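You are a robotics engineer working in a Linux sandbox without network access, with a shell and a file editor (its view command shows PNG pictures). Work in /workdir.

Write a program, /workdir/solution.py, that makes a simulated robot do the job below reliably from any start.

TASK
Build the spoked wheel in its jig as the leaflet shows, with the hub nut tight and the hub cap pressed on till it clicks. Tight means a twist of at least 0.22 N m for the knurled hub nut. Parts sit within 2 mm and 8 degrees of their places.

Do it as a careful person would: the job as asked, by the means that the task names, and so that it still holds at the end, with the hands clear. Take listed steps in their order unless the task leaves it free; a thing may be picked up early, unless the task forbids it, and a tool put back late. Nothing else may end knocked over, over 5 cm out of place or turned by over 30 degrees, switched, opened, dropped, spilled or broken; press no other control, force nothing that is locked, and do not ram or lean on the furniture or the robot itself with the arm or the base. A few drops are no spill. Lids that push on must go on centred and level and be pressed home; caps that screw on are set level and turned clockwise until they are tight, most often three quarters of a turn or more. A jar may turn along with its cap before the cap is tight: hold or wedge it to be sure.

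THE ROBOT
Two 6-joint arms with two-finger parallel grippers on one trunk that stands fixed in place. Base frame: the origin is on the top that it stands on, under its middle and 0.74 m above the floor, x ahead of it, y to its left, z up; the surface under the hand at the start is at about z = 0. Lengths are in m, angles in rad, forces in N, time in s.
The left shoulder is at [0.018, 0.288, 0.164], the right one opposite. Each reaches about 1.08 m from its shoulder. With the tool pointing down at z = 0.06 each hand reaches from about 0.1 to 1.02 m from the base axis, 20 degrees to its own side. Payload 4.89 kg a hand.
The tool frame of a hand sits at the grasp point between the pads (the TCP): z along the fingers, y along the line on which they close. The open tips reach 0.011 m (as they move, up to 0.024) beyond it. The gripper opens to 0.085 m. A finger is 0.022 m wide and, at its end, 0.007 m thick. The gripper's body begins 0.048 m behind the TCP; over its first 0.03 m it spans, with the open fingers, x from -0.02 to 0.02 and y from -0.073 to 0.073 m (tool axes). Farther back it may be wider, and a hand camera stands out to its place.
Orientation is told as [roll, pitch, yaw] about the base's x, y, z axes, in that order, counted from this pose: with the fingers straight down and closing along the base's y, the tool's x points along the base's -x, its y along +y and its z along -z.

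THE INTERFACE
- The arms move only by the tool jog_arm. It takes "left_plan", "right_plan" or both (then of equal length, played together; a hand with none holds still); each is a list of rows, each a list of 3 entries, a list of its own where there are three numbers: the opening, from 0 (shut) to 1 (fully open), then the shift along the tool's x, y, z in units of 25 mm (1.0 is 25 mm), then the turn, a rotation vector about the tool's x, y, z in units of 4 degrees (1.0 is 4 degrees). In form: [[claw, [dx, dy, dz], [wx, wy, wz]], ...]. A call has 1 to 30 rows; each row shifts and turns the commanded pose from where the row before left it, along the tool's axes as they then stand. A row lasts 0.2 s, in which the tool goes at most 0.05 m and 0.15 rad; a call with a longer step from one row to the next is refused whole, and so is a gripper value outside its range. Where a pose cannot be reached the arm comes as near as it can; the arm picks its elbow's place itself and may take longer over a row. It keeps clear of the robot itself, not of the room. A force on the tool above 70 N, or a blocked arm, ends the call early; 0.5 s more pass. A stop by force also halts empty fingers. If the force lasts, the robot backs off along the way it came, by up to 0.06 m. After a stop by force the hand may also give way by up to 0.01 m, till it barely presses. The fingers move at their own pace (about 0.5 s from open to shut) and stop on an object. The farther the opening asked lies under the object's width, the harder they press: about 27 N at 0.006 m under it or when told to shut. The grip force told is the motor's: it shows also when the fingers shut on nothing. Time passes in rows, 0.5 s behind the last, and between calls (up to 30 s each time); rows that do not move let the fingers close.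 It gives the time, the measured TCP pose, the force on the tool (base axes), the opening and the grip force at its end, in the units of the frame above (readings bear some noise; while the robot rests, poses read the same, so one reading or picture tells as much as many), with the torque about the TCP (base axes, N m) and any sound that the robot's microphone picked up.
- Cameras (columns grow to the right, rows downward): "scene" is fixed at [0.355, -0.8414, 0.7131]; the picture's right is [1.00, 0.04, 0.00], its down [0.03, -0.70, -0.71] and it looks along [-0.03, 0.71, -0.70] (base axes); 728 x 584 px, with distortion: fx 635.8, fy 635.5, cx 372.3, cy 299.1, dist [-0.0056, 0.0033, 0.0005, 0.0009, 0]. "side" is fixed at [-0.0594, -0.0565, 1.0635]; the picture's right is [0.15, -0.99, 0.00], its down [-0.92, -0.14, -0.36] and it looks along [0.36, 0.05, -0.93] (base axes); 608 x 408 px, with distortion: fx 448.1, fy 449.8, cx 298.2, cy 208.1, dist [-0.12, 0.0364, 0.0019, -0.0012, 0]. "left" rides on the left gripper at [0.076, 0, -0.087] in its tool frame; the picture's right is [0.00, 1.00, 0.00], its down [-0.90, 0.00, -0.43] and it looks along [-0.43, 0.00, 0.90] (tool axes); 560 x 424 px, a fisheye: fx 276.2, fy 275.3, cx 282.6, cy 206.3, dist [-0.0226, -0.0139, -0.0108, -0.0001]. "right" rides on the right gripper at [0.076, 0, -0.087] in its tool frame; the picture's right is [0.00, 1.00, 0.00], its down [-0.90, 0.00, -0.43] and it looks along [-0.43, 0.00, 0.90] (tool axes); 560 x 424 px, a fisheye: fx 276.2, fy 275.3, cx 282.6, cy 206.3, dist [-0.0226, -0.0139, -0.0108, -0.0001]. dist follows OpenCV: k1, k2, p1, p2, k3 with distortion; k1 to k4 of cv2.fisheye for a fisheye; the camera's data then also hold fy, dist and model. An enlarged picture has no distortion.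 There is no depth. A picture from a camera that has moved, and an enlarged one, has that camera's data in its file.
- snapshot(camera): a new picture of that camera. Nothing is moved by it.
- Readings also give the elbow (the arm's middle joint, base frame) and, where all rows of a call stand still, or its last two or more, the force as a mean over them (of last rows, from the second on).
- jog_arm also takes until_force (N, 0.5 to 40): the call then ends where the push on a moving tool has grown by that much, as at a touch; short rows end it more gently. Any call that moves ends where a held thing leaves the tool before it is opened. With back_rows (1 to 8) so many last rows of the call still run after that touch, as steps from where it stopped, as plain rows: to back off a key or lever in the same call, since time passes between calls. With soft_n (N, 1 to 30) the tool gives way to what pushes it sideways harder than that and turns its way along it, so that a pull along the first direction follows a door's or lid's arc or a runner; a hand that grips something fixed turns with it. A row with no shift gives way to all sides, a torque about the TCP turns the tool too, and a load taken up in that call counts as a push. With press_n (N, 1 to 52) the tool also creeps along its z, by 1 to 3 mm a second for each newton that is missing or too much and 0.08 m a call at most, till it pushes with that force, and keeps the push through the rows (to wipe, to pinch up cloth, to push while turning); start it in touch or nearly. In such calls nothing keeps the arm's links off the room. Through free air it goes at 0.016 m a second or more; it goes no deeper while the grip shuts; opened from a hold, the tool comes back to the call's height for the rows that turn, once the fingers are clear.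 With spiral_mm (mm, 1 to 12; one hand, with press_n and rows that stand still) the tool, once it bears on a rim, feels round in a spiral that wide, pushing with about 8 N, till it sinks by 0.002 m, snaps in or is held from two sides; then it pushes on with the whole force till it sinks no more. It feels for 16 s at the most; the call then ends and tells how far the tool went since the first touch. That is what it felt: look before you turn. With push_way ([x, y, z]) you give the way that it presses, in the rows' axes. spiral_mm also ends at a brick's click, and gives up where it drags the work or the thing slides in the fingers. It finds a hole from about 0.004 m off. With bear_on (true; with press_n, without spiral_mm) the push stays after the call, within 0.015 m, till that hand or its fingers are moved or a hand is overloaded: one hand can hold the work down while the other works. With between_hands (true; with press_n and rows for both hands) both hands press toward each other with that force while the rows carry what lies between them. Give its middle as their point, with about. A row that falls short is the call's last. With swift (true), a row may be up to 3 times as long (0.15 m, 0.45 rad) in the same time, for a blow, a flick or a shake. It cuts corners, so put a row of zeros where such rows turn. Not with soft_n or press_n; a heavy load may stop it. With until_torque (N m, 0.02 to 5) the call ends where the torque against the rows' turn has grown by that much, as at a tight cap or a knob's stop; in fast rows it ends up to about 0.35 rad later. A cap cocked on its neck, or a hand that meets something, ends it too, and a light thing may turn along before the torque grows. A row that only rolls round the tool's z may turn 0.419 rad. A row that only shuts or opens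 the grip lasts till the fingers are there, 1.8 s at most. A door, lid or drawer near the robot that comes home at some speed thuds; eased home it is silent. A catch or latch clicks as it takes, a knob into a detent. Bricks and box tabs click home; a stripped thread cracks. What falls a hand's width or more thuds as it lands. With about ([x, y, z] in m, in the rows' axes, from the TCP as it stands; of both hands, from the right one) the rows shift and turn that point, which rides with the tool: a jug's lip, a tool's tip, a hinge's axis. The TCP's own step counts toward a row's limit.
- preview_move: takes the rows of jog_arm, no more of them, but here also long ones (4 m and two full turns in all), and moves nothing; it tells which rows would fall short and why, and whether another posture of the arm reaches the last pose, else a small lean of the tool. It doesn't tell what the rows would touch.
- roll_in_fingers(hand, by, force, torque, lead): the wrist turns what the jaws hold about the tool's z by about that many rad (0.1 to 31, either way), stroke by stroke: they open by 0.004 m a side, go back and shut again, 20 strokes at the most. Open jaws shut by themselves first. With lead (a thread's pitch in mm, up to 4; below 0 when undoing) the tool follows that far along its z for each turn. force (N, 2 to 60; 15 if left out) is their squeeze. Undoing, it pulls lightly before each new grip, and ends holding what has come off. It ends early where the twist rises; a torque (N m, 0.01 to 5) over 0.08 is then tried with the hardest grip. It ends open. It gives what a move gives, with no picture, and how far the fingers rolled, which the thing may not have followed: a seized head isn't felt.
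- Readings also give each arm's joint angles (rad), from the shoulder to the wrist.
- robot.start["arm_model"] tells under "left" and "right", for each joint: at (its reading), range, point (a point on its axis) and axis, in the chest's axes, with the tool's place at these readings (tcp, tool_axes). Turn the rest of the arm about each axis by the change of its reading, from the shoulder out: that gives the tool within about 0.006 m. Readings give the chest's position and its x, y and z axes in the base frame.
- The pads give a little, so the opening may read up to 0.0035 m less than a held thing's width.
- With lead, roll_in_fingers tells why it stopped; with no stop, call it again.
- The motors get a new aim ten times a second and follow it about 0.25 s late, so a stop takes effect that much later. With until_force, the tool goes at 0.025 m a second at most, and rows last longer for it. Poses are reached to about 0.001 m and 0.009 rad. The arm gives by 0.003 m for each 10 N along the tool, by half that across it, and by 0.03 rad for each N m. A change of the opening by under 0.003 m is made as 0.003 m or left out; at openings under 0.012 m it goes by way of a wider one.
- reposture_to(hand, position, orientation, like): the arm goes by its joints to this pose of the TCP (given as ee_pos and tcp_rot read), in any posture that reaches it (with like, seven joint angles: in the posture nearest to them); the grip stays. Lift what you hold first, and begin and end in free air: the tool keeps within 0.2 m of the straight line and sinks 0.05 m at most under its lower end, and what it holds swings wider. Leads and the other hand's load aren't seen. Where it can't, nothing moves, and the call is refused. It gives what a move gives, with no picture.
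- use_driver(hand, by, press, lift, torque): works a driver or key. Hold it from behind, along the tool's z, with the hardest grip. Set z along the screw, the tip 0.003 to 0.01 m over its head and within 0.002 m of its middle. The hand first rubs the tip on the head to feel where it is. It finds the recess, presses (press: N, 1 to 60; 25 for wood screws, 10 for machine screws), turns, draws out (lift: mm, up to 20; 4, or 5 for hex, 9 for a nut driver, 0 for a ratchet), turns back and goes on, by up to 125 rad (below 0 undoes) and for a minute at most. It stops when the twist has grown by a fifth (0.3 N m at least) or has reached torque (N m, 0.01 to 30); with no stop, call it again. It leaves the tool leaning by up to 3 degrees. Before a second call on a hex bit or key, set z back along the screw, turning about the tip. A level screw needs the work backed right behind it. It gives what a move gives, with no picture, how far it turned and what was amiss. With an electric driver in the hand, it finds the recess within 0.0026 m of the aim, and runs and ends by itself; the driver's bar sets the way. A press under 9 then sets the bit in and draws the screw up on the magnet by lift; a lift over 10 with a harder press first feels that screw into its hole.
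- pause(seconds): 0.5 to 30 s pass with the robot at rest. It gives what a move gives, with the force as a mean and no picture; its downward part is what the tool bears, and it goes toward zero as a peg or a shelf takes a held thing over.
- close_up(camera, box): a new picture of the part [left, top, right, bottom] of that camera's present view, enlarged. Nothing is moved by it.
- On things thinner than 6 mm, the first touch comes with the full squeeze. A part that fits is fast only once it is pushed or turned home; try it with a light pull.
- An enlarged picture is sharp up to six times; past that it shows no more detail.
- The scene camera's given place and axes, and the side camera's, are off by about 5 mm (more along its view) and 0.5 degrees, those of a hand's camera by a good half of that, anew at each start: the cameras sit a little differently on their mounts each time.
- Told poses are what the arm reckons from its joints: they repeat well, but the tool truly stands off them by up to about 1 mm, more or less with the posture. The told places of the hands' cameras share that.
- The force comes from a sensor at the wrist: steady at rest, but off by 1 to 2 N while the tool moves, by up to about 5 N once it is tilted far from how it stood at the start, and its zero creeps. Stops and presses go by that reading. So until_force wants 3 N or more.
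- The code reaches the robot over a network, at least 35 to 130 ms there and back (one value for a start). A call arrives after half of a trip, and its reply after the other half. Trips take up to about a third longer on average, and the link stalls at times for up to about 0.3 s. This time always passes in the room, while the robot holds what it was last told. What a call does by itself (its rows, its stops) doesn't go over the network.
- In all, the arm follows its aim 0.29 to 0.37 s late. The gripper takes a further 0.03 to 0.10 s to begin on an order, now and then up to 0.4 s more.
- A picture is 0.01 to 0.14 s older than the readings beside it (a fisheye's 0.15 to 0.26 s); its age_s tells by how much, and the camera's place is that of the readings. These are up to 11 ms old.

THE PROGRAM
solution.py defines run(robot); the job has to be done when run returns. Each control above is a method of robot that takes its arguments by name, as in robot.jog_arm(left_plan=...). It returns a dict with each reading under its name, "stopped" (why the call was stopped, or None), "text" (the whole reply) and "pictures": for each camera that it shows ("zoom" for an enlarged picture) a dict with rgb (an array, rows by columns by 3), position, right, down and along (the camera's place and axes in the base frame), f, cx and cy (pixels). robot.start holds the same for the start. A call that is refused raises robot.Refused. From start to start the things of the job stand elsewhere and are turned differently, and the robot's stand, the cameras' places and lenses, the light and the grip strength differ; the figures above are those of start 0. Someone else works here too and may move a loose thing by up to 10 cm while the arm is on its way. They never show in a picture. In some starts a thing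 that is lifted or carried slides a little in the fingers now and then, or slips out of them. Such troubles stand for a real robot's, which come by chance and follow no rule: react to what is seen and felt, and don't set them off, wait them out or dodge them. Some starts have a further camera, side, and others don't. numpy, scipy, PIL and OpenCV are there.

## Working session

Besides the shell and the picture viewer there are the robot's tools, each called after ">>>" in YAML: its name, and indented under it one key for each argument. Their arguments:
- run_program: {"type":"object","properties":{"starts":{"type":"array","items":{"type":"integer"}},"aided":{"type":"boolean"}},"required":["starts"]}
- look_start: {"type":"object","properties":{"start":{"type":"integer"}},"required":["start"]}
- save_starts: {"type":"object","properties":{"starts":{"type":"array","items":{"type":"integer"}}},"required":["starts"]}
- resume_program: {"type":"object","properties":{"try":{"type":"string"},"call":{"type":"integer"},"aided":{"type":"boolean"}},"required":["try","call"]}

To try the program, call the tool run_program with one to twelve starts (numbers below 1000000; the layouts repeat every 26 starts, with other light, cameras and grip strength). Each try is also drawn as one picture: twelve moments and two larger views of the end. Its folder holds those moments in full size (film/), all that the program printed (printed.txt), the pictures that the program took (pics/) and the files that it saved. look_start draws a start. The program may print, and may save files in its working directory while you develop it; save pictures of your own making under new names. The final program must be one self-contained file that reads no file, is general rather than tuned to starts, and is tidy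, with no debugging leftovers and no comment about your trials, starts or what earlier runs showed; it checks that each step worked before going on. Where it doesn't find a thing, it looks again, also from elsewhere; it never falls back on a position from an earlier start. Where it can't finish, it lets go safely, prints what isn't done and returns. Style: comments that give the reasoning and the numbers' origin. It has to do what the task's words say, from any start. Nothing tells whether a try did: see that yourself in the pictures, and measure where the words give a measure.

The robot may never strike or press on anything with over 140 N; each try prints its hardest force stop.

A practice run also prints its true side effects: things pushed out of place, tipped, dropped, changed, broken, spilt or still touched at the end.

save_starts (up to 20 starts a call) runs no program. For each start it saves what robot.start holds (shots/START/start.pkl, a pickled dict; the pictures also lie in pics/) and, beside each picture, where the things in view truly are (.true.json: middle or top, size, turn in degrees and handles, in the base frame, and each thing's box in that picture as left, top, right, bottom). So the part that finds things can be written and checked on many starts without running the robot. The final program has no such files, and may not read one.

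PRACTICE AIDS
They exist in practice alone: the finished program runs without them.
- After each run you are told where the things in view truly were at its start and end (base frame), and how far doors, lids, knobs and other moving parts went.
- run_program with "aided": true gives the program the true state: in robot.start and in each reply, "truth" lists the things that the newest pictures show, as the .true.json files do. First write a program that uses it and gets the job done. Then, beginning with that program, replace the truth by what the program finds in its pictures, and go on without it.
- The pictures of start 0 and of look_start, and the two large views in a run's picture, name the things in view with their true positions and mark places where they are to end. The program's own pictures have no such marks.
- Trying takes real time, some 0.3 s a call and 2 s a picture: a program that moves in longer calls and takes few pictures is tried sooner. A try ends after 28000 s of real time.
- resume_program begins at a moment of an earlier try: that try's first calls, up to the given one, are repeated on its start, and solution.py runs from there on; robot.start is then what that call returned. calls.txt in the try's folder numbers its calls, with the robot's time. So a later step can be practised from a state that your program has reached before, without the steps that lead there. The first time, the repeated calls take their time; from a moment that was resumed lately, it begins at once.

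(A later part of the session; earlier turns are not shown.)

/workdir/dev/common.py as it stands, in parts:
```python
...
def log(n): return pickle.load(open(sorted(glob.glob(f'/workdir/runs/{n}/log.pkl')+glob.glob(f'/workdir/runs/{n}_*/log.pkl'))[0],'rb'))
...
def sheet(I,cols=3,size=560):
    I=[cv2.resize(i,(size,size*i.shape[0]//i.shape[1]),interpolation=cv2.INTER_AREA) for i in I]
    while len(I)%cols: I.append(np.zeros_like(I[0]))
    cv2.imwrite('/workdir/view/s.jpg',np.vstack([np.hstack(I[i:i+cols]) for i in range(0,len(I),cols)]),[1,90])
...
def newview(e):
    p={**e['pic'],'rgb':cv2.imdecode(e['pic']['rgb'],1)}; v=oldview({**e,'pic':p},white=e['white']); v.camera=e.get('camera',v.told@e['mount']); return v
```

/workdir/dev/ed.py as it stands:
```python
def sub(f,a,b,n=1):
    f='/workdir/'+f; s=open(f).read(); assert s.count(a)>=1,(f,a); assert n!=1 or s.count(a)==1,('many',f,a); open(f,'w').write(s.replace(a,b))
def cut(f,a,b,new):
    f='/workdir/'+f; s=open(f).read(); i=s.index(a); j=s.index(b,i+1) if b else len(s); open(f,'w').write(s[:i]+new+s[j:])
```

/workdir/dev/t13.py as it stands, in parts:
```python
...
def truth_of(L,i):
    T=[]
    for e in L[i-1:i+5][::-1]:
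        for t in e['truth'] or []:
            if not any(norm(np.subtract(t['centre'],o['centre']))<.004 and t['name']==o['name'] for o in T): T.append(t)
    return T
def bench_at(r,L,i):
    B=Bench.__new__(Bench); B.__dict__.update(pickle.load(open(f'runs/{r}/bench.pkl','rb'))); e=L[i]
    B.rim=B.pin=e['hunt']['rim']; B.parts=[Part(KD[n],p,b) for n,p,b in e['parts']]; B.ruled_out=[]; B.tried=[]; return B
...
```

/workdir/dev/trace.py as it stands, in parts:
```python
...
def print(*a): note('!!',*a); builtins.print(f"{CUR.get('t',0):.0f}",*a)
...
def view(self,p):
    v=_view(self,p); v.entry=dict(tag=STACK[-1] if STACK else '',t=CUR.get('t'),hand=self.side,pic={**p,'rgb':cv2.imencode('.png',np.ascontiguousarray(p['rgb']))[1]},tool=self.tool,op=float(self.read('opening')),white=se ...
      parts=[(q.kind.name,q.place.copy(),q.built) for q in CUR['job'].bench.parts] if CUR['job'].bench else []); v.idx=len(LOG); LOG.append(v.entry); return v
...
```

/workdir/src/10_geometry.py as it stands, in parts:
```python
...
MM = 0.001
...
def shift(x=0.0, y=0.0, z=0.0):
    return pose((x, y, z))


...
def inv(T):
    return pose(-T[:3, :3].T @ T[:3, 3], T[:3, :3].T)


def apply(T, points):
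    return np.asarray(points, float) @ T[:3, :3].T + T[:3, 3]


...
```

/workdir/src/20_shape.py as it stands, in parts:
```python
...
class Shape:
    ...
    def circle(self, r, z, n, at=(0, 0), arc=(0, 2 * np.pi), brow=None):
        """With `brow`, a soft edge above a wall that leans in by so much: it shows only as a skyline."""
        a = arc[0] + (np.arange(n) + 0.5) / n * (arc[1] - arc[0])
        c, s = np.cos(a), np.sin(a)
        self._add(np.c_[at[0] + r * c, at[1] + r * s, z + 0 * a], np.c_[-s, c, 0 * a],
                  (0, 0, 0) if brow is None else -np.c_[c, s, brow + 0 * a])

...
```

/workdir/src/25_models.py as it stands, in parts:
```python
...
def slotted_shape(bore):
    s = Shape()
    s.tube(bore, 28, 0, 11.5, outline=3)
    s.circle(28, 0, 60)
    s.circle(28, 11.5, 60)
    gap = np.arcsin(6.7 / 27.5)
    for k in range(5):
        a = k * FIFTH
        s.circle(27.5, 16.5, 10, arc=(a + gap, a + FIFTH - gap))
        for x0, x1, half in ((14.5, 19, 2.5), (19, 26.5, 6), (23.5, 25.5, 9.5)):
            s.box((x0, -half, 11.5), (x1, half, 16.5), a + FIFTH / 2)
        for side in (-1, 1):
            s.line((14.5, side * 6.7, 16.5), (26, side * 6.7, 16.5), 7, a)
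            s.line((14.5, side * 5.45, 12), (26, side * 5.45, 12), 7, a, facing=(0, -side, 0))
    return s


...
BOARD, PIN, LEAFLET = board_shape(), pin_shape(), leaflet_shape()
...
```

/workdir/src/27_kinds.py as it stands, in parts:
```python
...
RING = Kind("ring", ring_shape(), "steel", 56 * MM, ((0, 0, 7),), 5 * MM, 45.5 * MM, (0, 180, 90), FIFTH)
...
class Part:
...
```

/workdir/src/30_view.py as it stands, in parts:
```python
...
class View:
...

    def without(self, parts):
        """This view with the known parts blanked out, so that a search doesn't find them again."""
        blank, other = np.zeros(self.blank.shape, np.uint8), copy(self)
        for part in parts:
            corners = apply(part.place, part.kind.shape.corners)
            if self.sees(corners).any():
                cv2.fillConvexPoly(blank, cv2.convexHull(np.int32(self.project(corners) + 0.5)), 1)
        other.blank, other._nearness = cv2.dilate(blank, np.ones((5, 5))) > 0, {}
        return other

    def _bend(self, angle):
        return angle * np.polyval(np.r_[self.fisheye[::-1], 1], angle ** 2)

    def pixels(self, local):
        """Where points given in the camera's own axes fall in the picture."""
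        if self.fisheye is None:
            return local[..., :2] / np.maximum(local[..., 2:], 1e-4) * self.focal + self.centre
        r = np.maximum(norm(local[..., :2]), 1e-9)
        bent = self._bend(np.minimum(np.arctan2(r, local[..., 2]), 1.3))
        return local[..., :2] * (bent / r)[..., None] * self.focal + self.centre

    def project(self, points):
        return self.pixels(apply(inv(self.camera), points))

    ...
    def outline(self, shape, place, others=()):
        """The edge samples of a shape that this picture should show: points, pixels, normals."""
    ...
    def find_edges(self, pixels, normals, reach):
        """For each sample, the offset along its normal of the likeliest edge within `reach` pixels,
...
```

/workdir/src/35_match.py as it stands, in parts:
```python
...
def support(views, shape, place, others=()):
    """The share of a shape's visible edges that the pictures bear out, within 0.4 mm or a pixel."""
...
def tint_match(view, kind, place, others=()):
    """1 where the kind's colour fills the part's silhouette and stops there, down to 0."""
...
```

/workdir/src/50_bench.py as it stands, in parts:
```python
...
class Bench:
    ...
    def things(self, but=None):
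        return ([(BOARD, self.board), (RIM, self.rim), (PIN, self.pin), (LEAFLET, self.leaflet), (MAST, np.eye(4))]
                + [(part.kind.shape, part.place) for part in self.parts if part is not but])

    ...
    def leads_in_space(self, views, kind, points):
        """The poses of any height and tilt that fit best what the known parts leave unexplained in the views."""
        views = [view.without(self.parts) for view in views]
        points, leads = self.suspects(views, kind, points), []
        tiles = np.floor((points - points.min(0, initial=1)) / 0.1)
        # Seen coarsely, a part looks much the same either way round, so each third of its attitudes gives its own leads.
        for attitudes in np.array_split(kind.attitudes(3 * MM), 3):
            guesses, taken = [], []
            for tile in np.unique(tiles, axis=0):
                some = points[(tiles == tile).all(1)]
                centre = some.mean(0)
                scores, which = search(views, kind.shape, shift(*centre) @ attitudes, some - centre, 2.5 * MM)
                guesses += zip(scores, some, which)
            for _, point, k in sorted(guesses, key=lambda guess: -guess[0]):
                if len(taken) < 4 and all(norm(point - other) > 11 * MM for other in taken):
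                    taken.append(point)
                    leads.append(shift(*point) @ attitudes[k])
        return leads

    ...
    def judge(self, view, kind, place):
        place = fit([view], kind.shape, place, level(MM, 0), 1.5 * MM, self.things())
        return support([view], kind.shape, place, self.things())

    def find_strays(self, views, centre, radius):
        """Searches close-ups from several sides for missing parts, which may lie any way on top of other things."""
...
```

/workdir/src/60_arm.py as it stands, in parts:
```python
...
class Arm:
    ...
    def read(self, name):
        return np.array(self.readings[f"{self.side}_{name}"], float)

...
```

```bash
cd /workdir && sed -n 281,540p src/80*
```

```text
                    return grasp, straight(arm.tool, behind)
            elif poses := self.route(arm, behind, descent):
                return grasp, poses
        self.bench.ruled_out.append((part.kind, part.middle))
        raise Lost(part, "seems to lie where no hand can get at it")

    def take(self, part, step):
        """Looks at a part from the posture in which it will be taken, so that the arm's errors cancel, and lifts it."""
        for look in range(3):
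            grasp, poses = self.approach(part, step)
            if look and close_by(self.arm.tool, poses[-1]):
                break
            self.arm.move([*poses, poses[-1]])
            before = part.middle
            self.look_at(part)
            grasp.tool = shift(*part.middle - before) @ grasp.tool
        arm, kind, self.grasp = self.arm, part.kind, grasp
        tips = grasp.tool @ shift(z=tip_reach(grasp.width))        # they go fast only while clear of part and clutter
        sunk = max(-apply(inv(tips) @ part.place, kind.shape.corners)[:, 2].min(), (tips[2, 3] - CLUTTER_TOP) / tips[2, 2])
        arm.settle(grasp.tool @ shift(z=-min(sunk + 6 * MM, STAND_OFF)))
        fault = self.close_on(part, grasp)
        if fault:
            self.bench.tried.append(grasp.tool)
            arm.part = None
            arm.grip(grasp.opening)
            arm.move(straight(arm.tool, poses[-1]))
            raise Lost(part, fault)
        lifted = shift(z=0.04) @ arm.tool
        arm.move(through(arm.tool, lifted, lifted @ shift(z=-0.06)))

    def close_on(self, part, grasp):
        """Feels its way down round the part and grips it. Returns what went wrong, if anything did."""
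        arm = self.arm
        if arm.touch(grasp.tool) and norm((arm.tool - grasp.tool)[:3, 3]) > 2.5 * MM:
            return "could not be reached, as the fingers met something"
        arm.grip(grasp.width - SQUEEZE)
        if abs(arm.read("opening") - grasp.width) > 2.5 * MM:
            return "was not between the fingers as they closed"
        x, _, z = (inv(arm.tool) @ grasp.tool)[:3, 3]     # the pads centre the part; the hand's other errors stay
        arm.part, arm.hold = part, shift(x, 0, z) @ inv(grasp.tool) @ part.place
        # What lies in the wheel may be caught in it, and must not take the wheel along. No part weighs over 4 N.
        if norm((part.middle - self.bench.rim[:3, 3])[:2]) < RIM_RADIUS and arm.touch(shift(z=0.02) @ arm.tool, force=14):
            return "is caught in the wheel"
        return None

    def set_down(self):
        """Sets the held part on the nearest free patch of the mat where the hand can take it from above."""
        arm, bench, part, lean = self.arm, self.bench, self.arm.part, self.grasp.set_down
        turned = [turn(z=k * np.pi / 6) @ (inv(arm.hold) if lean is None else fingers_down(0, 0, 0, 0, lean))
                  for k in range(12)]
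        held = [Part(part.kind, tool @ arm.hold) for tool in turned]
        turned = [shift(*-it.middle[:2], 15 * MM - it.foot) @ tool for it, tool in zip(held, turned)]
        spots = MAP[::5, ::5][(bench.bare & (MAP[..., 0] > 0.1) & (np.abs(MAP[..., 1]) < 0.46))[::5, ::5]]
        spots = spots[[joints_for(arm.side, fingers_down(x, y, 0.03), -0.04) is not None for x, y, _ in spots]]
        cramped = 0.06 - bench.gaps(np.c_[spots, np.full(len(spots), part.kind.shape.radius)], part)
        for spot in spots[np.argsort(norm(spots - part.middle) + norm(spots - bench.rim[:3, 3]) + 25 * cramped)][:150]:
            for tool in self.easiest(arm, [shift(*spot) @ tool for tool in turned], 12 * MM)[:3]:
                down = shift(z=-15 * MM) @ tool
                if self.room(arm, [down @ shift(z=-STAND_OFF)])[0] > 12 * MM and (poses := self.route(arm, tool, [down])):
                    arm.move(poses)
                    arm.touch(shift(z=-15 * MM) @ down, force=4)
                    arm.let_go()
                    part.place = part.laid_on(0)
                    arm.move(straight(arm.tool, arm.tool @ shift(z=-STAND_OFF)))
                    return
        raise Trouble(f"there is no free place for the {part.kind.name}")

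    def fetch(self, step):
        """Ends with a part for the step held so that it can go straight to its seat."""
        parts = self.bench.loose(step.kind)
        if not parts:
            raise Trouble(f"no {step.kind.name} is to be seen")
        # A spoke that has strayed from its rack is in the way of others, so it goes first, from the top down.
        if strays := [part for part in parts if not part.rests_on(RACK_TOP)]:
            part = max(strays, key=lambda p: p.middle[2])
        else:
            part = min(parts, key=lambda p: next(self.choose(p, step), [99])[0])
        for _ in range(4):
            self.take(part, step)
            if self.grasp.set_down is None:
                return part
            self.set_down()
        raise Trouble(f"the {part.kind.name} can't be brought upright")

    def set_in(self, step):
        """Lowers the held part into its seat, and ends with it bearing there, still held."""
        arm, kind = self.arm, step.kind
        slack = 1.8 * MM if kind is NUT else 3 * MM     # from so high it drops home; the nut can sit on a shoulder there
        for attempt in range(3):
            self.go(*self.easiest(arm, [self.over_wheel(seat @ inv(arm.hold)) for seat in self.seats(step)]))
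            self.look_in_hand(doubt=attempt > 0)
            self.look_at_wheel(step)
            target = min((seat @ inv(arm.hold) for seat in self.seats(step)),
                         key=lambda tool: norm(rotvec(inv(arm.tool) @ tool)))
            above = shift(z=kind.entry + 5 * MM) @ target
            arm.move(through(arm.tool, raised(above, CRUISE - 0.02), above))
            arm.settle(above)
            arm.touch(shift(z=-3 * MM) @ target)
            for _ in range(2):
                if arm.tool[2, 3] - target[2, 3] > slack:     # it bears on an edge: feel for the hole
                    arm.follow([arm.tool] * 5, press_n=10, spiral_mm=3, push_way=(-arm.tool[2, :3]).tolist())
            if arm.tool[2, 3] - target[2, 3] < slack:
                return
            arm.settle(raised(arm.tool, CRUISE))
        raise Trouble(f"the {kind.name} won't go into its seat")

    def check_seat(self, part, step):
        """Looks whether the part, let go, lies as it should. Its seat has under 1 mm of play."""
        arm, kind = self.arm, part.kind
        arm.move(straight(arm.tool, raised(arm.tool, CRUISE)))
        arm.claw = max(arm.claw, 0.05)
        self.go(self.over_wheel(arm.tool))
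        part.place = seat = min(self.seats(step), key=lambda s: norm(rotvec(inv(part.place) @ s)))
        view = arm.close_up(part.middle, kind.shape.radius + 10 * MM)
        part.place, score = locate(view, kind, seat, 4 * MM, 0.15, self.bench.things(part))
        if score < 0.4:
            raise Lost(part, "is not in its seat")
        if apart(kind.shape, part.place, seat) > 2 * MM:
            self.look_at_wheel(step)        # setting the part in may have shifted the wheel in its jig
            if min(apart(kind.shape, part.place, seat) for seat in self.seats(step)) > 2.6 * MM:
                raise Trouble(f"the {kind.name} lies askew in its seat")

    def steady_rim(self, helper):
        """Makes the helper press on the rim, which lies loose in the jig, with its shut fingertips."""
        bench = self.bench
        sweep = Shape()         # the room that the other hand needs while it turns the nut
        sweep.tube(0, 80, 95, 400)
        sweep.tube(0, 115, 145, 215)
        helper.claw, tools = 0.0, []
        for bearing, lean in product(np.radians(np.arange(30, 151, 15)), (0.7, 0.8)):
            # Leaning outward with the camera underneath, the fingertips' outer edge is their lowest.
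            outward = -bearing * MIRROR[helper.side][1, 1]
            point = apply(shift(*bench.rim[:3, 3]) @ turn(z=outward), (RIM_RADIUS + MM, 0, RIM_TOP + 12 * MM))
            tools.append(fingers_down(*point, outward + np.pi, -lean) @ shift(-10 * MM, 0, -tip_reach(0)))
        rooms = bench.room(helper.side, tools, 0.0, more=[(sweep, bench.rim)])
        sideways = [abs(tool[1, 2]) for tool in tools]
        order = np.argsort(-np.minimum(rooms, 6 * MM) - np.multiply(sideways, MM))
        above = self.go(*[tools[k] for k in order if rooms[k] > 0], arm=helper)
        helper.settle(above)
        helper.touch(shift(z=-20 * MM) @ above)
        helper.follow([helper.tool] * 6, press_n=15, bear_on=True, push_way=(-above[2, :3]).tolist())
        return above

    def run_nut_down(self, nut):
        """Turns the nut till it is tight, and feels whether it has come down on the cover."""
        arm, rolled = self.arm, 0.0
        arm.claw = NUT.width + 12 * MM
        tools = [fingers_down(*nut.middle[:2], CRUISE, np.pi / 2 * MIRROR[arm.side][1, 1] + a) for a in (0, 0.4, -0.4)]
        target = pose(apply(nut.place, np.array(NUT.grips[0]) * MM), self.go(*tools)[:3, :3]) @ pad_offset(NUT, [(0, 1)])
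        arm.settle(shift(z=15 * MM) @ target)
        arm.touch(target)
        while "torque" not in str(arm.readings["stopped"]):
            if rolled > 30:     # the thread has 5 mm to go at a pitch of 1.5 mm, which is 20 rad
                raise Trouble("the nut doesn't get tight")
            rolled += max(arm.roll(by=12, lead=1.5, torque=NUT_TWIST), 3)
        arm.claw = NUT.width + 12 * MM
        arm.settle(shift(z=12 * MM) @ target)
        arm.grip(29 * MM)       # just clear of the hub's shaft, over the nut's top
        arm.touch(target, force=4)
        if arm.tool[2, 3] - tip_reach(29 * MM) > NUT_TOP + 2.2 * MM:
            arm.grip(NUT.width + 12 * MM)
            arm.touch(target)
            arm.roll(by=-25, lead=-1.5)
            arm.let_go()
            raise Trouble("the nut jammed before it was down, and was undone again")
        nut.place = shift(z=NUT_TOP - 11 * MM - nut.foot) @ nut.place

    def tighten_nut(self, nut):
        """One hand holds the rim down, lest the wheel turn along, while the other turns the nut."""
        arm, helper = self.arm, self.arms[OTHER[self.arm.side]]
        self.use(helper.side)
        above = self.steady_rim(helper)
        self.arm = arm
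        try:
            self.run_nut_down(nut)
        finally:
            arm.move(straight(arm.tool, raised(arm.tool, CRUISE)))
            helper.move(straight(helper.tool, shift(z=0.02) @ above))
            self.go(arm.ready)
            self.use(arm.side)

    def press_cap(self, cap):
        """Presses on the cap's crown with the shut fingertips till it clicks."""
        arm = self.arm
        crown = apply(cap.place, (0, 0, 22.5 * MM))
        on_crown = fingers_down(*crown, yaw_of(arm.tool @ FINGERS_DOWN)) @ shift(z=-tip_reach(0))
        arm.grip(0)
        arm.move(straight(arm.tool, raised(on_crown, CRUISE)))
        arm.settle(shift(z=10 * MM) @ on_crown)
        arm.touch(shift(z=-4 * MM) @ on_crown, force=4)
        if abs(arm.tool[2, 3] - on_crown[2, 3]) < 2.5 * MM:     # otherwise it is cocked or gone, and is not to be forced
            for force in (20, 35, 52):      # push fits take 5 to 45 N
                if not arm.clicked:
                    arm.follow([arm.tool] * 8, press_n=force)
        arm.settle(raised(arm.tool, CRUISE + 0.01))
        if not arm.clicked:
            raise Trouble("the cap did not click")

    def do_step(self, step):
        part = self.fetch(step)
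        self.arm.clicked = False
        self.set_in(step)
        self.arm.let_go()
        self.check_seat(part, step)
        if step.kind is NUT:
            self.tighten_nut(part)
        if step.kind is CAP:
            self.press_cap(part)
        part.built = True

    def do(self):
        for arm in self.arms.values():
            arm.move(through(arm.tool, raised(arm.tool, arm.ready[2, 3]), arm.ready))
            if arm is not self.arm:
                arm.park()
        setbacks = 0
        while self.to_do and setbacks < 6:
            try:
                if self.arm.part:
                    self.set_down()
                if setbacks or not self.bench:
                    self.take_stock()
                self.do_step(self.to_do[0])
            except (Trouble, self.robot.Refused) as trouble:
                print(f"{self.to_do[0].name}: {trouble}")
                setbacks += 1
                if isinstance(trouble, Lost):
                    self.bench.parts.remove(trouble.part)
                    self.last_seen = trouble.part.middle
            else:
                del self.to_do[0]
                self.bench.tried, setbacks = [], 0

    def withdraw(self):
        """Sets down what is still held, and takes the hand up and away from the work."""
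        with suppress(Trouble, self.robot.Refused):
            if self.arm.part:
                self.set_down()
        with suppress(Trouble, self.robot.Refused):
            if self.bench:
                self.go(self.arm.ready, raised(self.arm.tool, 0.25))


def run(robot):
    job = Job(robot)
    try:
        job.do()
    except (Trouble, robot.Refused) as trouble:
        print(trouble)
    job.withdraw()
    if job.to_do:
        print("Not done:", ", ".join(step.name for step in job.to_do))
    else:
        print("The wheel is built, the nut is tight and the cap has clicked.")
```

```bash
cd /workdir && cat dev/trace.py dev/drops.py dev/ed.py dev/tr.sh dev/t13.py dev/common.py dev/show.py; ls runs | tail -30
```

```text
# ---- DEV ONLY
import pickle,traceback,time,functools,builtins
np.set_printoptions(precision=1,suppress=True,linewidth=200)
LOG=[]; TR=[]; _run=run; STACK=[]; CUR={}
def note(*a): TR.append(f"{CUR.get('t',0):6.1f} "+' '.join(map(str,a)))
def print(*a): note('!!',*a); builtins.print(f"{CUR.get('t',0):.0f}",*a)
def nm(shape): return next((k.name for k in KINDS if k.shape is shape),None) or next(n for n in('RIM','PIN','RIM_PINS') if globals()[n] is shape)
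def fmt(T): return f"{T[:3,3]*1e3} yaw {np.degrees(yaw_of(T)):.1f} tilt {np.degrees(tilt_of(T)):.1f}"
def traced(cls,name,after=None,quiet=False):
    if not hasattr(cls,name): return
    f=getattr(cls,name)
    def g(self,*a,**k):
        STACK.append(name)
        if not quiet: note(name,*[getattr(x,'name',None) or (x.kind.name+' '+fmt(x.place) if isinstance(x,Part) else x if isinstance(x,(str,float)) else '') for x in a])
        try:
            r=f(self,*a,**k)
            if after: after(self,r,*a)
            return r
        finally: STACK.pop()
    setattr(cls,name,g)
_view=Arm.view
def view(self,p):
    v=_view(self,p); v.entry=dict(tag=STACK[-1] if STACK else '',t=CUR.get('t'),hand=self.side,pic={**p,'rgb':cv2.imencode('.png',np.ascontiguousarray(p['rgb']))[1]},tool=self.tool,op=float(self.read('opening')),white=self.white,mount=self.mount_error,fits=[],hold=self.hold if self.part else None,truth=CUR.get('truth'),
      parts=[(q.kind.name,q.place.copy(),q.built) for q in CUR['job'].bench.parts] if CUR['job'].bench else []); v.idx=len(LOG); LOG.append(v.entry); return v
Arm.view=view
_fit=fit
def fit(views,shape,place,spread,reach=2*MM,others=(),*a,**k):
    r=_fit(views,shape,place,spread,reach,others,*a,**k)
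    if 'find_missing' not in STACK and 'find_strays' not in STACK:
        s=support(views,shape,r,others); kind=next((k for k in KINDS if k.shape is shape),None)
        for v in views: v.entry['fits'].append((nm(shape),r,s,place)); v.entry['camera']=v.camera
        note(f"    #{views[-1].idx} {STACK[-1]} {nm(shape)} {fmt(r)} sup {s:.2f}",'')
    return r
for n in('do_step','survey','look_round','set_down','tighten_nut','press_cap','steady_rim'): traced(Job,n)
for n in('look_at','look_at_wheel','check_seat'): traced(Job,n,quiet=True)
traced(Job,'take',lambda s,r,*a: note('  took',(g:=s.grasp).side,fmt(g.tool@FINGERS_DOWN),g.set_down,f'cost {g.cost:.1f} op',s.arm.read('opening'),s.arm.read('gripper_force')))
traced(Job,'calibrate',lambda s,r: note('  mount',s.arm.mount_error[:3,3]*1e3,rotvec(s.arm.mount_error)*1e3))
traced(Job,'run_nut_down',quiet=True)
traced(Job,'set_in',lambda s,r,step: note('  seated',fmt(s.arm.part.place),f'short {s.arm.part.place[2,3]*1e3-step.height:.1f}'),quiet=True)
_fm=Bench.find_missing
def fm(self,*a):
    old=list(self.parts); STACK.append('find_missing')
    try: _fm(self,*a)
    finally: STACK.pop()
    if len(old)<16: note('  parts',len(self.parts),' '.join(f'{p.kind.name}{(p.middle*1e3).round().astype(int)}' for p in self.parts if p not in old))
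Bench.find_missing=fm
_fs=Bench.find_strays; _sl=Bench.settle_lead
def fs(self,views,centre,radius):
    views[0].entry['hunt']=dict(centre=centre,rim=self.rim,board=self.board,leaflet=self.leaflet); old=list(self.parts); t=time.process_time(); STACK.append('find_strays'); CUR['sl']=[]
    try: _fs(self,views,centre,radius)
    finally: STACK.pop()
    views[0].entry['found']=[(p.kind.name,p.place) for p in self.parts if p not in old]
    note(f'  strays #{views[0].idx}',centre*1e3,'gone',[p.kind.name for p in old if p not in self.parts],'new',[f'{p.kind.name} {p.middle*1e3} yaw {np.degrees(yaw_of(p.place)):.0f} tilt {np.degrees(tilt_of(p.place)):.0f}' for p in self.parts if p not in old],np.round(sorted(CUR['sl'])[::-1][:4],2).tolist(),f'{time.process_time()-t:.0f}s')
def sl(self,*a):
    r=_sl(self,*a); CUR['sl'].append(r[0]); return r
Bench.find_strays=fs; Bench.settle_lead=sl
traced(Arm,'touch',lambda s,r,T,*a: note('    touch',bool(r),(s.tool-T)[:3,3]*1e3,'F',s.read('contact_force')),quiet=True)
_lih=Job.look_in_hand
def lih(self,*a,**k):
    STACK.append('in_hand'); h=self.arm.hold; m=self.arm.part.kind.shape.middle
    try: r=_lih(self,*a,**k)
    finally: STACK.pop()
    note('  inhand',(apply(self.arm.hold,m)-apply(h,m))*1e3,np.degrees(rotvec(self.arm.hold@inv(h)))); return r
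Job.look_in_hand=lih
_init=Job.__init__
def init(self,robot): CUR['job']=self; self.bench=None; _init(self,robot)
Job.__init__=init
class Spy:
    def __init__(s,r): s.r=r; s.start=r.start; s.Refused=r.Refused
    def __getattr__(s,n):
        def g(**k):
            r=getattr(s.r,n)(**k); CUR['t']=r.get('t',CUR.get('t',0)); CUR['n']=CUR.get('n',0)+1
            if r.get('truth'): CUR['truth']=r['truth']
            if r.get('heard') or (r.get('stopped') and 'as much as was asked' not in r['stopped']) or n=='roll_in_fingers' or 'press_n' in k or 'until_torque' in k:
                h=k.get('hand') or ('left' if 'left_plan' in k else 'right')
                note('    *',n,CUR['n'],{a:b for a,b in k.items() if 'plan' not in a and a!='push_way'},'|',r.get('stopped'),'|',r.get('heard'),r.get('fingers rolled',''),np.array(r[h+'_ee_pos'])*1e3,r[h+'_contact_force'],r[h+'_wrist_torque'],r[h+'_opening'])
            if n=='preview_move' and 'fall short' in r['text']: CUR['short']=CUR.get('short',0)+1
            return r
        return g
def run(robot):
    try: _run(Spy(robot))
    except Exception: print(traceback.format_exc())
    finally:
        b=CUR['job'].bench
        print('END left',len(CUR['job'].to_do),'cpu',round(time.process_time()),'refusals',CUR.get('short',0))
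        open('trace.txt','w').write('\n'.join(TR)+'\n'); pickle.dump(LOG,open('log.pkl','wb'))
        if b: pickle.dump({k:v for k,v in b.__dict__.items() if isinstance(v,np.ndarray)},open('bench.pkl','wb'))


# ---- DEV ONLY: opens the fingers on the way to the wheel, to practise picking things up again
RNG=None; CHANCE=dict(hub=.5,spoke=.35,ring=.8,cover=.9,nut=.9,bush=.9,cap=.9); DONE=set()
_go=Job.go
def go(self,*targets,arm=None):
    global RNG
    a=self.arm; step=self.to_do[0] if self.to_do else None
    if RNG is None: RNG=np.random.default_rng(int(self.robot.start['pictures']['left']['rgb'].sum())%2**31)
    if a.part and STACK and STACK[-1]=='set_in' and step.name not in DONE:
        DONE.add(step.name)
        if RNG.random()<CHANCE[step.kind.name] and (P:=next(filter(None,(self.route(a,t) for t in targets)),None)):
            k=min(int(RNG.random()*1.3*len(P)),len(P)); P=(P+[P[-1]]*3)[:k+3]; plan=a.plan(P)
            for row in plan[a.side+'_plan'][k:]: row[0]=float((a.part.kind.width+.014)/WIDE_OPEN)
            a.readings.update(self.robot.jog_arm(**plan)); part,a.part=a.part,None; part.place=a.tool@a.hold; a.claw=part.kind.width+.014
            raise Lost(part,f'DROPPED at {(part.middle*1e3).round()}')
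    return _go(self,*targets,arm=arm)
Job.go=go
def sub(f,a,b,n=1):
    f='/workdir/'+f; s=open(f).read(); assert s.count(a)>=1,(f,a); assert n!=1 or s.count(a)==1,('many',f,a); open(f,'w').write(s.replace(a,b))
def cut(f,a,b,new):
    f='/workdir/'+f; s=open(f).read(); i=s.index(a); j=s.index(b,i+1) if b else len(s); open(f,'w').write(s[:i]+new+s[j:])
#!/bin/bash
# tr.sh RUN from to
awk -v a=${2:-0} -v b=${3:-99999} '$1>=a && $1<=b' /workdir/runs/$1/trace.txt | grep -v "in_hand\|calibrate\|look_round$\| take \|do_step" | sed 's/; the commanded pose is now the measured one//; s/  */ /g' | cut -c1-${4:-210}
exec(open('dev/common.py').read())
cv2.setNumThreads(1)
# offline find_strays:  t13.py RUN[:idx,idx] ...
I=[]
def truth_of(L,i):
    T=[]
    for e in L[i-1:i+5][::-1]:
        for t in e['truth'] or []:
            if not any(norm(np.subtract(t['centre'],o['centre']))<.004 and t['name']==o['name'] for o in T): T.append(t)
    return T
def bench_at(r,L,i):
    B=Bench.__new__(Bench); B.__dict__.update(pickle.load(open(f'runs/{r}/bench.pkl','rb'))); e=L[i]
    B.rim=B.pin=e['hunt']['rim']; B.parts=[Part(KD[n],p,b) for n,p,b in e['parts']]; B.ruled_out=[]; B.tried=[]; return B
_sl=Bench.settle_lead; SL=[]
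def sl(self,*a):
    r=_sl(self,*a); SL.append(r); return r
Bench.settle_lead=sl
if __name__=='__main__':
  for a in sys.argv[1:]:
    r,_,w=a.partition(':'); L=log(r)
    for i,e in enumerate(L):
        if 'hunt' not in e or w and str(i) not in w.split(','): continue
        B=bench_at(r,L,i); V=[newview(L[k]) for k in(i,i+2,i+4)]; old=list(B.parts); t=time.time(); SL.clear(); B.find_strays(V,e['hunt']['centre'],.14); T=truth_of(L,i)
        new=[p for p in B.parts if p not in old]
        print(r,i,f'{time.time()-t:.0f}s',[(round(float(s),2),round(np.degrees(tilt_of(p)))) for s,p in sorted(SL,key=lambda x:-x[0])[:6]],end=' ')
        for p in new:
            x=min([x for x in T if x['name'].endswith(p.kind.name)],key=lambda x:norm(p.middle-x['centre']),default=None)
            print(p.kind.name,x and ((p.middle-x['centre'])*1e3).round(),x and x['tilt'],end=' ')
        print(); I.append(draw(V[0],[(p.kind.shape,p.place) for p in new],text=f'{r} {i}'))
  sheet(I,4,390)
import glob,pickle,sys,time
for f in sorted(glob.glob('/workdir/src/[1-9]*.py')): exec(compile(open(f).read(),f,'exec'))
np.set_printoptions(precision=3,suppress=True,linewidth=220)
def log(n): return pickle.load(open(sorted(glob.glob(f'/workdir/runs/{n}/log.pkl')+glob.glob(f'/workdir/runs/{n}_*/log.pkl'))[0],'rb'))
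def white_of(rgb):
    x=np.concatenate([rgb[315:345,60:130],rgb[315:345,435:505]]).reshape(-1,3); return np.median(x/np.maximum(x.mean(1,keepdims=True),1),0)
def oldview(e,m=np.zeros(6),white=(1,1,1)):
    p=e['pic']; R=Rotation.from_matrix(np.c_[p['right'],p['down'],p['along']]).as_matrix(); T=pose(e['tool'][:3,3],R@CAMERA_MOUNT[:3,:3].T)
    v=View(p,T@CAMERA_MOUNT,nudge(m),white,[(gripper_shape(e['op']),T)]); v.tool=T; return v
def draw(v,items=(),others=(),hand=False,text=''):
    im=np.zeros((560,560,3),np.uint8); im[:v.rgb.shape[0],:v.rgb.shape[1]]=v.rgb[:,:,::-1]
    if hand:
        uv=np.stack(np.meshgrid(np.arange(4,556,6),np.arange(4,556,6)),-1).reshape(-1,2); P=apply(v.camera,np.c_[(uv-v.centre)/v.focal,np.ones(len(uv))]*.3)
        for u in v.project(P)[~v.sees(P,grow=0)]: cv2.circle(im,tuple(u.round().astype(int).tolist()),1,(0,200,255),-1)
    for sh,P,*c in items:
        for p in v.outline(sh,P,others)[1]: cv2.circle(im,tuple(np.round(p*16).astype(int).tolist()),10,c[0] if c else (255,0,255),-1,cv2.LINE_AA,4)
    cv2.putText(im,text,(4,20),0,.7,(0,255,255),2); return im
def sheet(I,cols=3,size=560):
    I=[cv2.resize(i,(size,size*i.shape[0]//i.shape[1]),interpolation=cv2.INTER_AREA) for i in I]
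    while len(I)%cols: I.append(np.zeros_like(I[0]))
    cv2.imwrite('/workdir/view/s.jpg',np.vstack([np.hstack(I[i:i+cols]) for i in range(0,len(I),cols)]),[1,90])
SH={k.name:k.shape for k in KINDS}; SH.update(RIM=RIM,PIN=PIN); KD={k.name:k for k in KINDS}
def newview(e):
    p={**e['pic'],'rgb':cv2.imdecode(e['pic']['rgb'],1)}; v=oldview({**e,'pic':p},white=e['white']); v.camera=e.get('camera',v.told@e['mount']); return v
exec(open('/workdir/dev/common.py').read())
import re
# show.py cols size RUN:idx,idx RUN:tag ...
I=[]
for a in sys.argv[3:]:
    r,w=a.split(':'); L=log(r)
    for i,e in enumerate(L):
        name=e['tag']+'.'+(e['fits'][-1][0] if e['fits'] else '')
        if str(i) in w.split(',') or re.fullmatch(w,name):
            v=newview(e); F=e['fits'][:2] if e['tag']=='in_hand' else e['fits'][:1]
            I.append(draw(v,[(SH[f[0]],f[1],c) for f,c in zip(F,[(255,0,255),(0,255,0)])],text=f"{r[-3:].strip('rt')} #{i} {e['tag']} "+' '.join(f'{f[2]:.2f}' for f in F)))
sheet(I,int(sys.argv[1]),int(sys.argv[2]))
018_start23
019_start0
019_start1
019_start10
019_start11
019_start13
019_start14
019_start17
019_start21
019_start23
019_start24
019_start4
019_start8
020_start6
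021_start0
021_start1
021_start10
021_start11
021_start13
021_start14
021_start17
021_start21
021_start23
021_start24
021_start4
021_start8
022_start21
023_start13
023_start2
023_start21
```

View /workdir/start0/pics/000_scene.png

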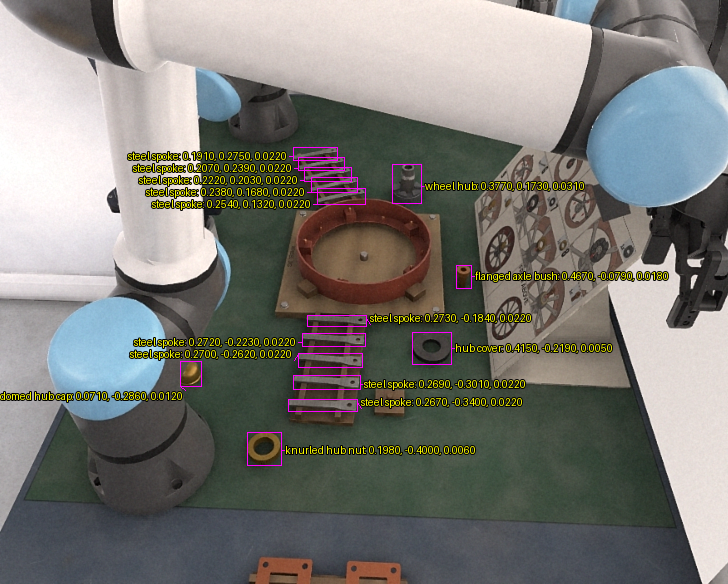

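```bash
cd /workdir && python3 dev/t13.py 023_start2 2>&1 | cut -c1-260
```

```text
023_start2 21 18s [(0.98, 9), (0.5, 8), (0.49, 9), (0.48, 25), (0.47, 6), (0.44, 5)] spoke [ 0.  1. -1.] 171 
023_start2 48 28s [(0.76, 0), (0.76, 0), (0.56, 174), (0.54, 173), (0.39, 64), (0.32, 84)] ring [-0.  1.  0.] 0 
023_start2 60 26s [(0.53, 88), (0.45, 67), (0.45, 113), (0.43, 67), (0.37, 82), (0.36, 80)] ring [   5. -124.   -4.] 90 
023_start2 68 10s [(0.58, 111), (0.57, 111), (0.57, 111), (0.55, 69), (0.51, 69), (0.49, 69)] ring [  -8. -326.   13.] 90 
023_start2 74 74s [(0.0, 69), (0.0, 69), (0.0, 69), (0.0, 74), (0.0, 102), (0.0, 96)] 
023_start2 80 75s [(0.35, 94), (0.0, 69), (0.0, 68), (0.0, 72), (0.0, 65), (0.0, 97)] 
```

View /workdir/view/s.jpg

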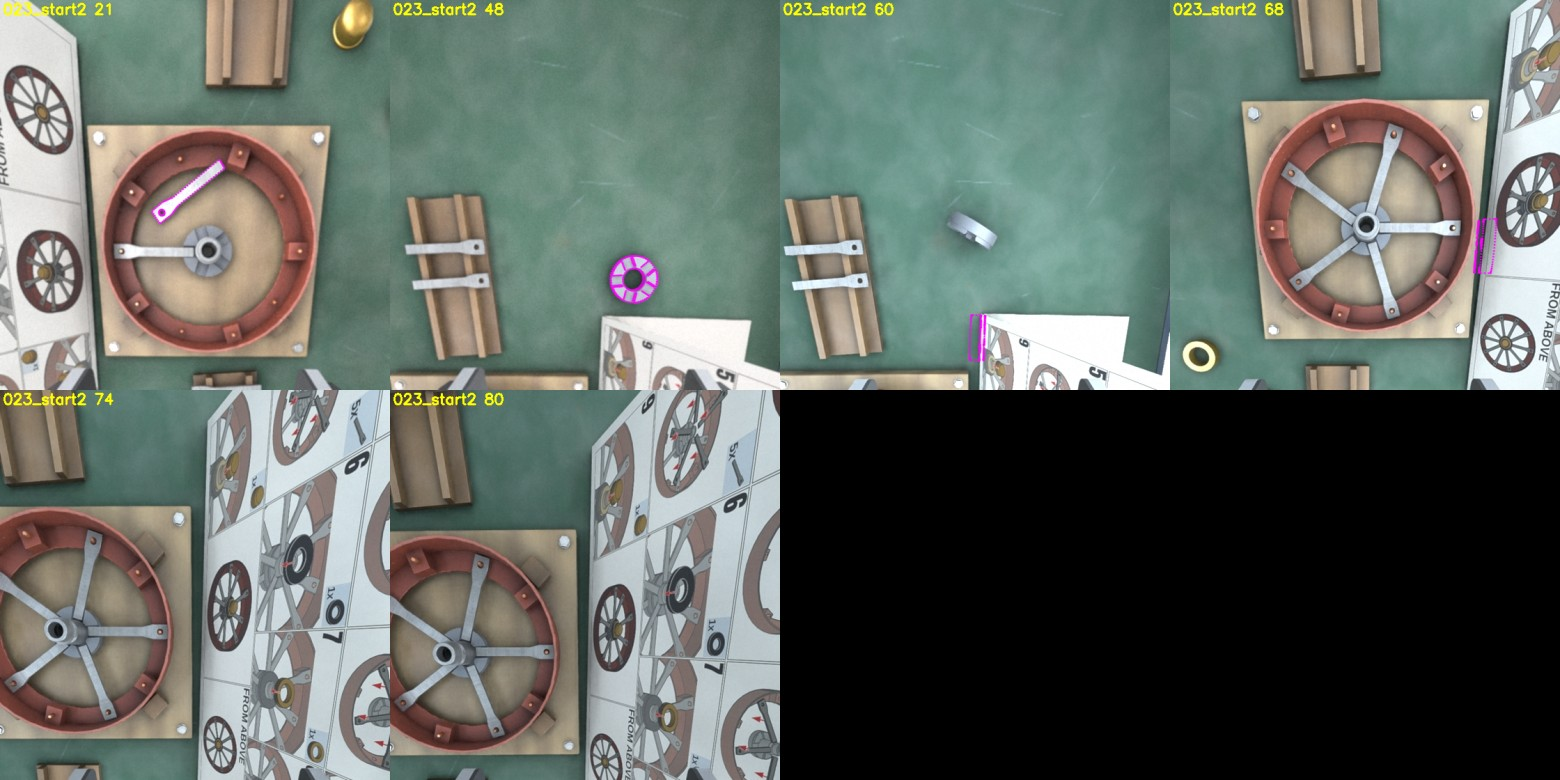

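```bash
cd /workdir && cat > /tmp/e5.py <<'E'
exec(open('/workdir/dev/ed.py').read())
cut('src/30_view.py','    def without(self, parts):','    def _bend','''    def without(self, things):
        """This view with known things blanked out, so that a search doesn't take them for something else."""
        blank, other = np.zeros(self.blank.shape, np.uint8), copy(self)
        for shape, place in things:
            corners = apply(inv(self.camera) @ place, shape.corners)
            if len(ahead := corners[corners[:, 2] > 0.02]):
                cv2.fillConvexPoly(blank, cv2.convexHull(np.int32(self.pixels(ahead) + 0.5)), 1)
        other.blank, other._nearness = cv2.dilate(blank, np.ones((5, 5))) > 0, {}
        return other

''')
sub('src/50_bench.py','''        views = [view.without(self.parts) for view in views]
''','''        known = [(part.kind.shape, part.place) for part in self.parts] + [(LEAFLET, self.leaflet @ shift(-8 * MM))]
        views = [view.without(known) for view in views]
''')
sub('src/50_bench.py','''        return support([view], kind.shape, place, self.things())
''','''        return support([view], kind.shape, place, self.things()) * np.sqrt(tint_match(view, kind, place, self.things()))
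''')
E
python3 /tmp/e5.py; (python3 dev/t13.py 023_start2 2>&1 | cut -c1-260; cp view/s.jpg view/s1.jpg) & python3 dev/t13.py 022_start21 023_start21 023_start13 2>&1 | cut -c1-260; wait
```

```text
Traceback (most recent call last):
  File "/workdir/dev/t13.py", line 20, in <module>
    r,_,w=a.partition(':'); L=log(r)
                              ~~~^^^
  File "<string>", line 4, in log
IndexError: list index out of range
023_start2 21 10s [(0.98, 9), (0.5, 8), (0.49, 9), (0.45, 25), (0.43, 12), (0.3, 30)] spoke [ 0.  1. -1.] 171 
023_start2 48 14s [(0.76, 0), (0.76, 0), (0.56, 173), (0.56, 173), (0.32, 24), (0.3, 167)] ring [-0.  1.  0.] 0 
023_start2 60 11s [(0.46, 90), (0.39, 90), (0.36, 90), (0.24, 123), (0.17, 165), (0.16, 162)] 
023_start2 68 1s [] 
023_start2 74 1s [] 
023_start2 80 1s [] 
```

```bash
cd /workdir && cat > /tmp/q.py <<'E'
import sys; sys.argv=['x']; __name__='x'
exec(open('dev/t13.py').read())
r='023_start2'; L=log(r); i=60; e=L[i]; B=bench_at(r,L,i); V=[newview(L[k]) for k in(i,i+2,i+4)]
B.find_strays(V,e['hunt']['centre'],.14); T=truth_of(L,i); print([t for t in T if 'ring' in t['name']])
s,p=max(SL,key=lambda x:x[0]); print(s,Part(RING,p).middle)
I=[]
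for d in(0,1):
  for v in V:
    c=v.project(Part(RING,p).middle).astype(int); im=cv2.resize(v.rgb[c[1]-60:c[1]+60,c[0]-60:c[0]+60,::-1],None,fx=4,fy=4,interpolation=cv2.INTER_CUBIC)
    if d:
        _,px,n=v.outline(RING.shape,p); o,st=v.find_edges(px,n,1.)
        for u,ok in zip(px,(st>0)&(abs(o)<1)): cv2.circle(im,tuple(((u-c+60.5)*4).astype(int).tolist()),2,(0,255,0) if ok else (0,0,255),-1)
        print(tint_match(v,RING,p),support([v],RING.shape,p))
    I.append(im)
sheet(I,3,400)
E
python3 /tmp/q.py;  python3 dev/t13.py 023_start21 023_start13 2>&1 | cut -c1-260 > /tmp/o.txt & sleep 1; cp view/s.jpg view/s1.jpg; wait; cat /tmp/o.txt
```

```text
[{'name': 'slotted hub ring', 'centre': [0.443, 0.273, 0.028], 'size': [0.056, 0.056, 0.016], 'yaw': 150.0, 'tilt': 90, 'foot_top_z': [-0.01, 0.066]}]
0.4562378124878125 [0.438 0.276 0.028]
1.0 0.4330357142857143
1.0 0.3181818181818182
1.0 0.45495495495495497
023_start21 11 21s [(0.85, 0), (0.85, 0), (0.85, 0), (0.58, 167), (0.43, 169), (0.4, 142)] hub [ 1. -0. -0.] 0 
023_start21 28 11s [(1.04, 0), (0.63, 20), (0.57, 0), (0.43, 32), (0.38, 21), (0.37, 21)] spoke [-0. -1.  0.] 0 
023_start21 35 12s [(1.05, 0), (0.58, 24), (0.55, 0), (0.45, 0), (0.39, 31), (0.3, 22)] spoke [ 0.  0. -0.] 0 
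023_start13 11 22s [(0.81, 0), (0.81, 0), (0.81, 0), (0.58, 166), (0.42, 148), (0.34, 154)] hub [-0.  1. -0.] 0 
023_start13 23 14s [(0.99, 2), (0.99, 2), (0.99, 2), (0.99, 2), (0.56, 12), (0.42, 27)] spoke [-0.  1.  1.] 0 
```

View /workdir/view/s1.jpg

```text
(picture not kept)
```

```bash
cd /workdir && sed -i 's/s.tube(bore, 28, 0, 11.5, outline=3)/s.tube(bore, 28, 0, 11.5, outline=10)/' src/25_models.py && python3 /tmp/q.py
```

```text
[{'name': 'slotted hub ring', 'centre': [0.443, 0.273, 0.028], 'size': [0.056, 0.056, 0.016], 'yaw': 150.0, 'tilt': 90, 'foot_top_z': [-0.01, 0.066]}]
0.4289361780053977 [0.438 0.276 0.028]
1.0 0.39737991266375544
1.0 0.35051546391752575
1.0 0.4025423728813559
```

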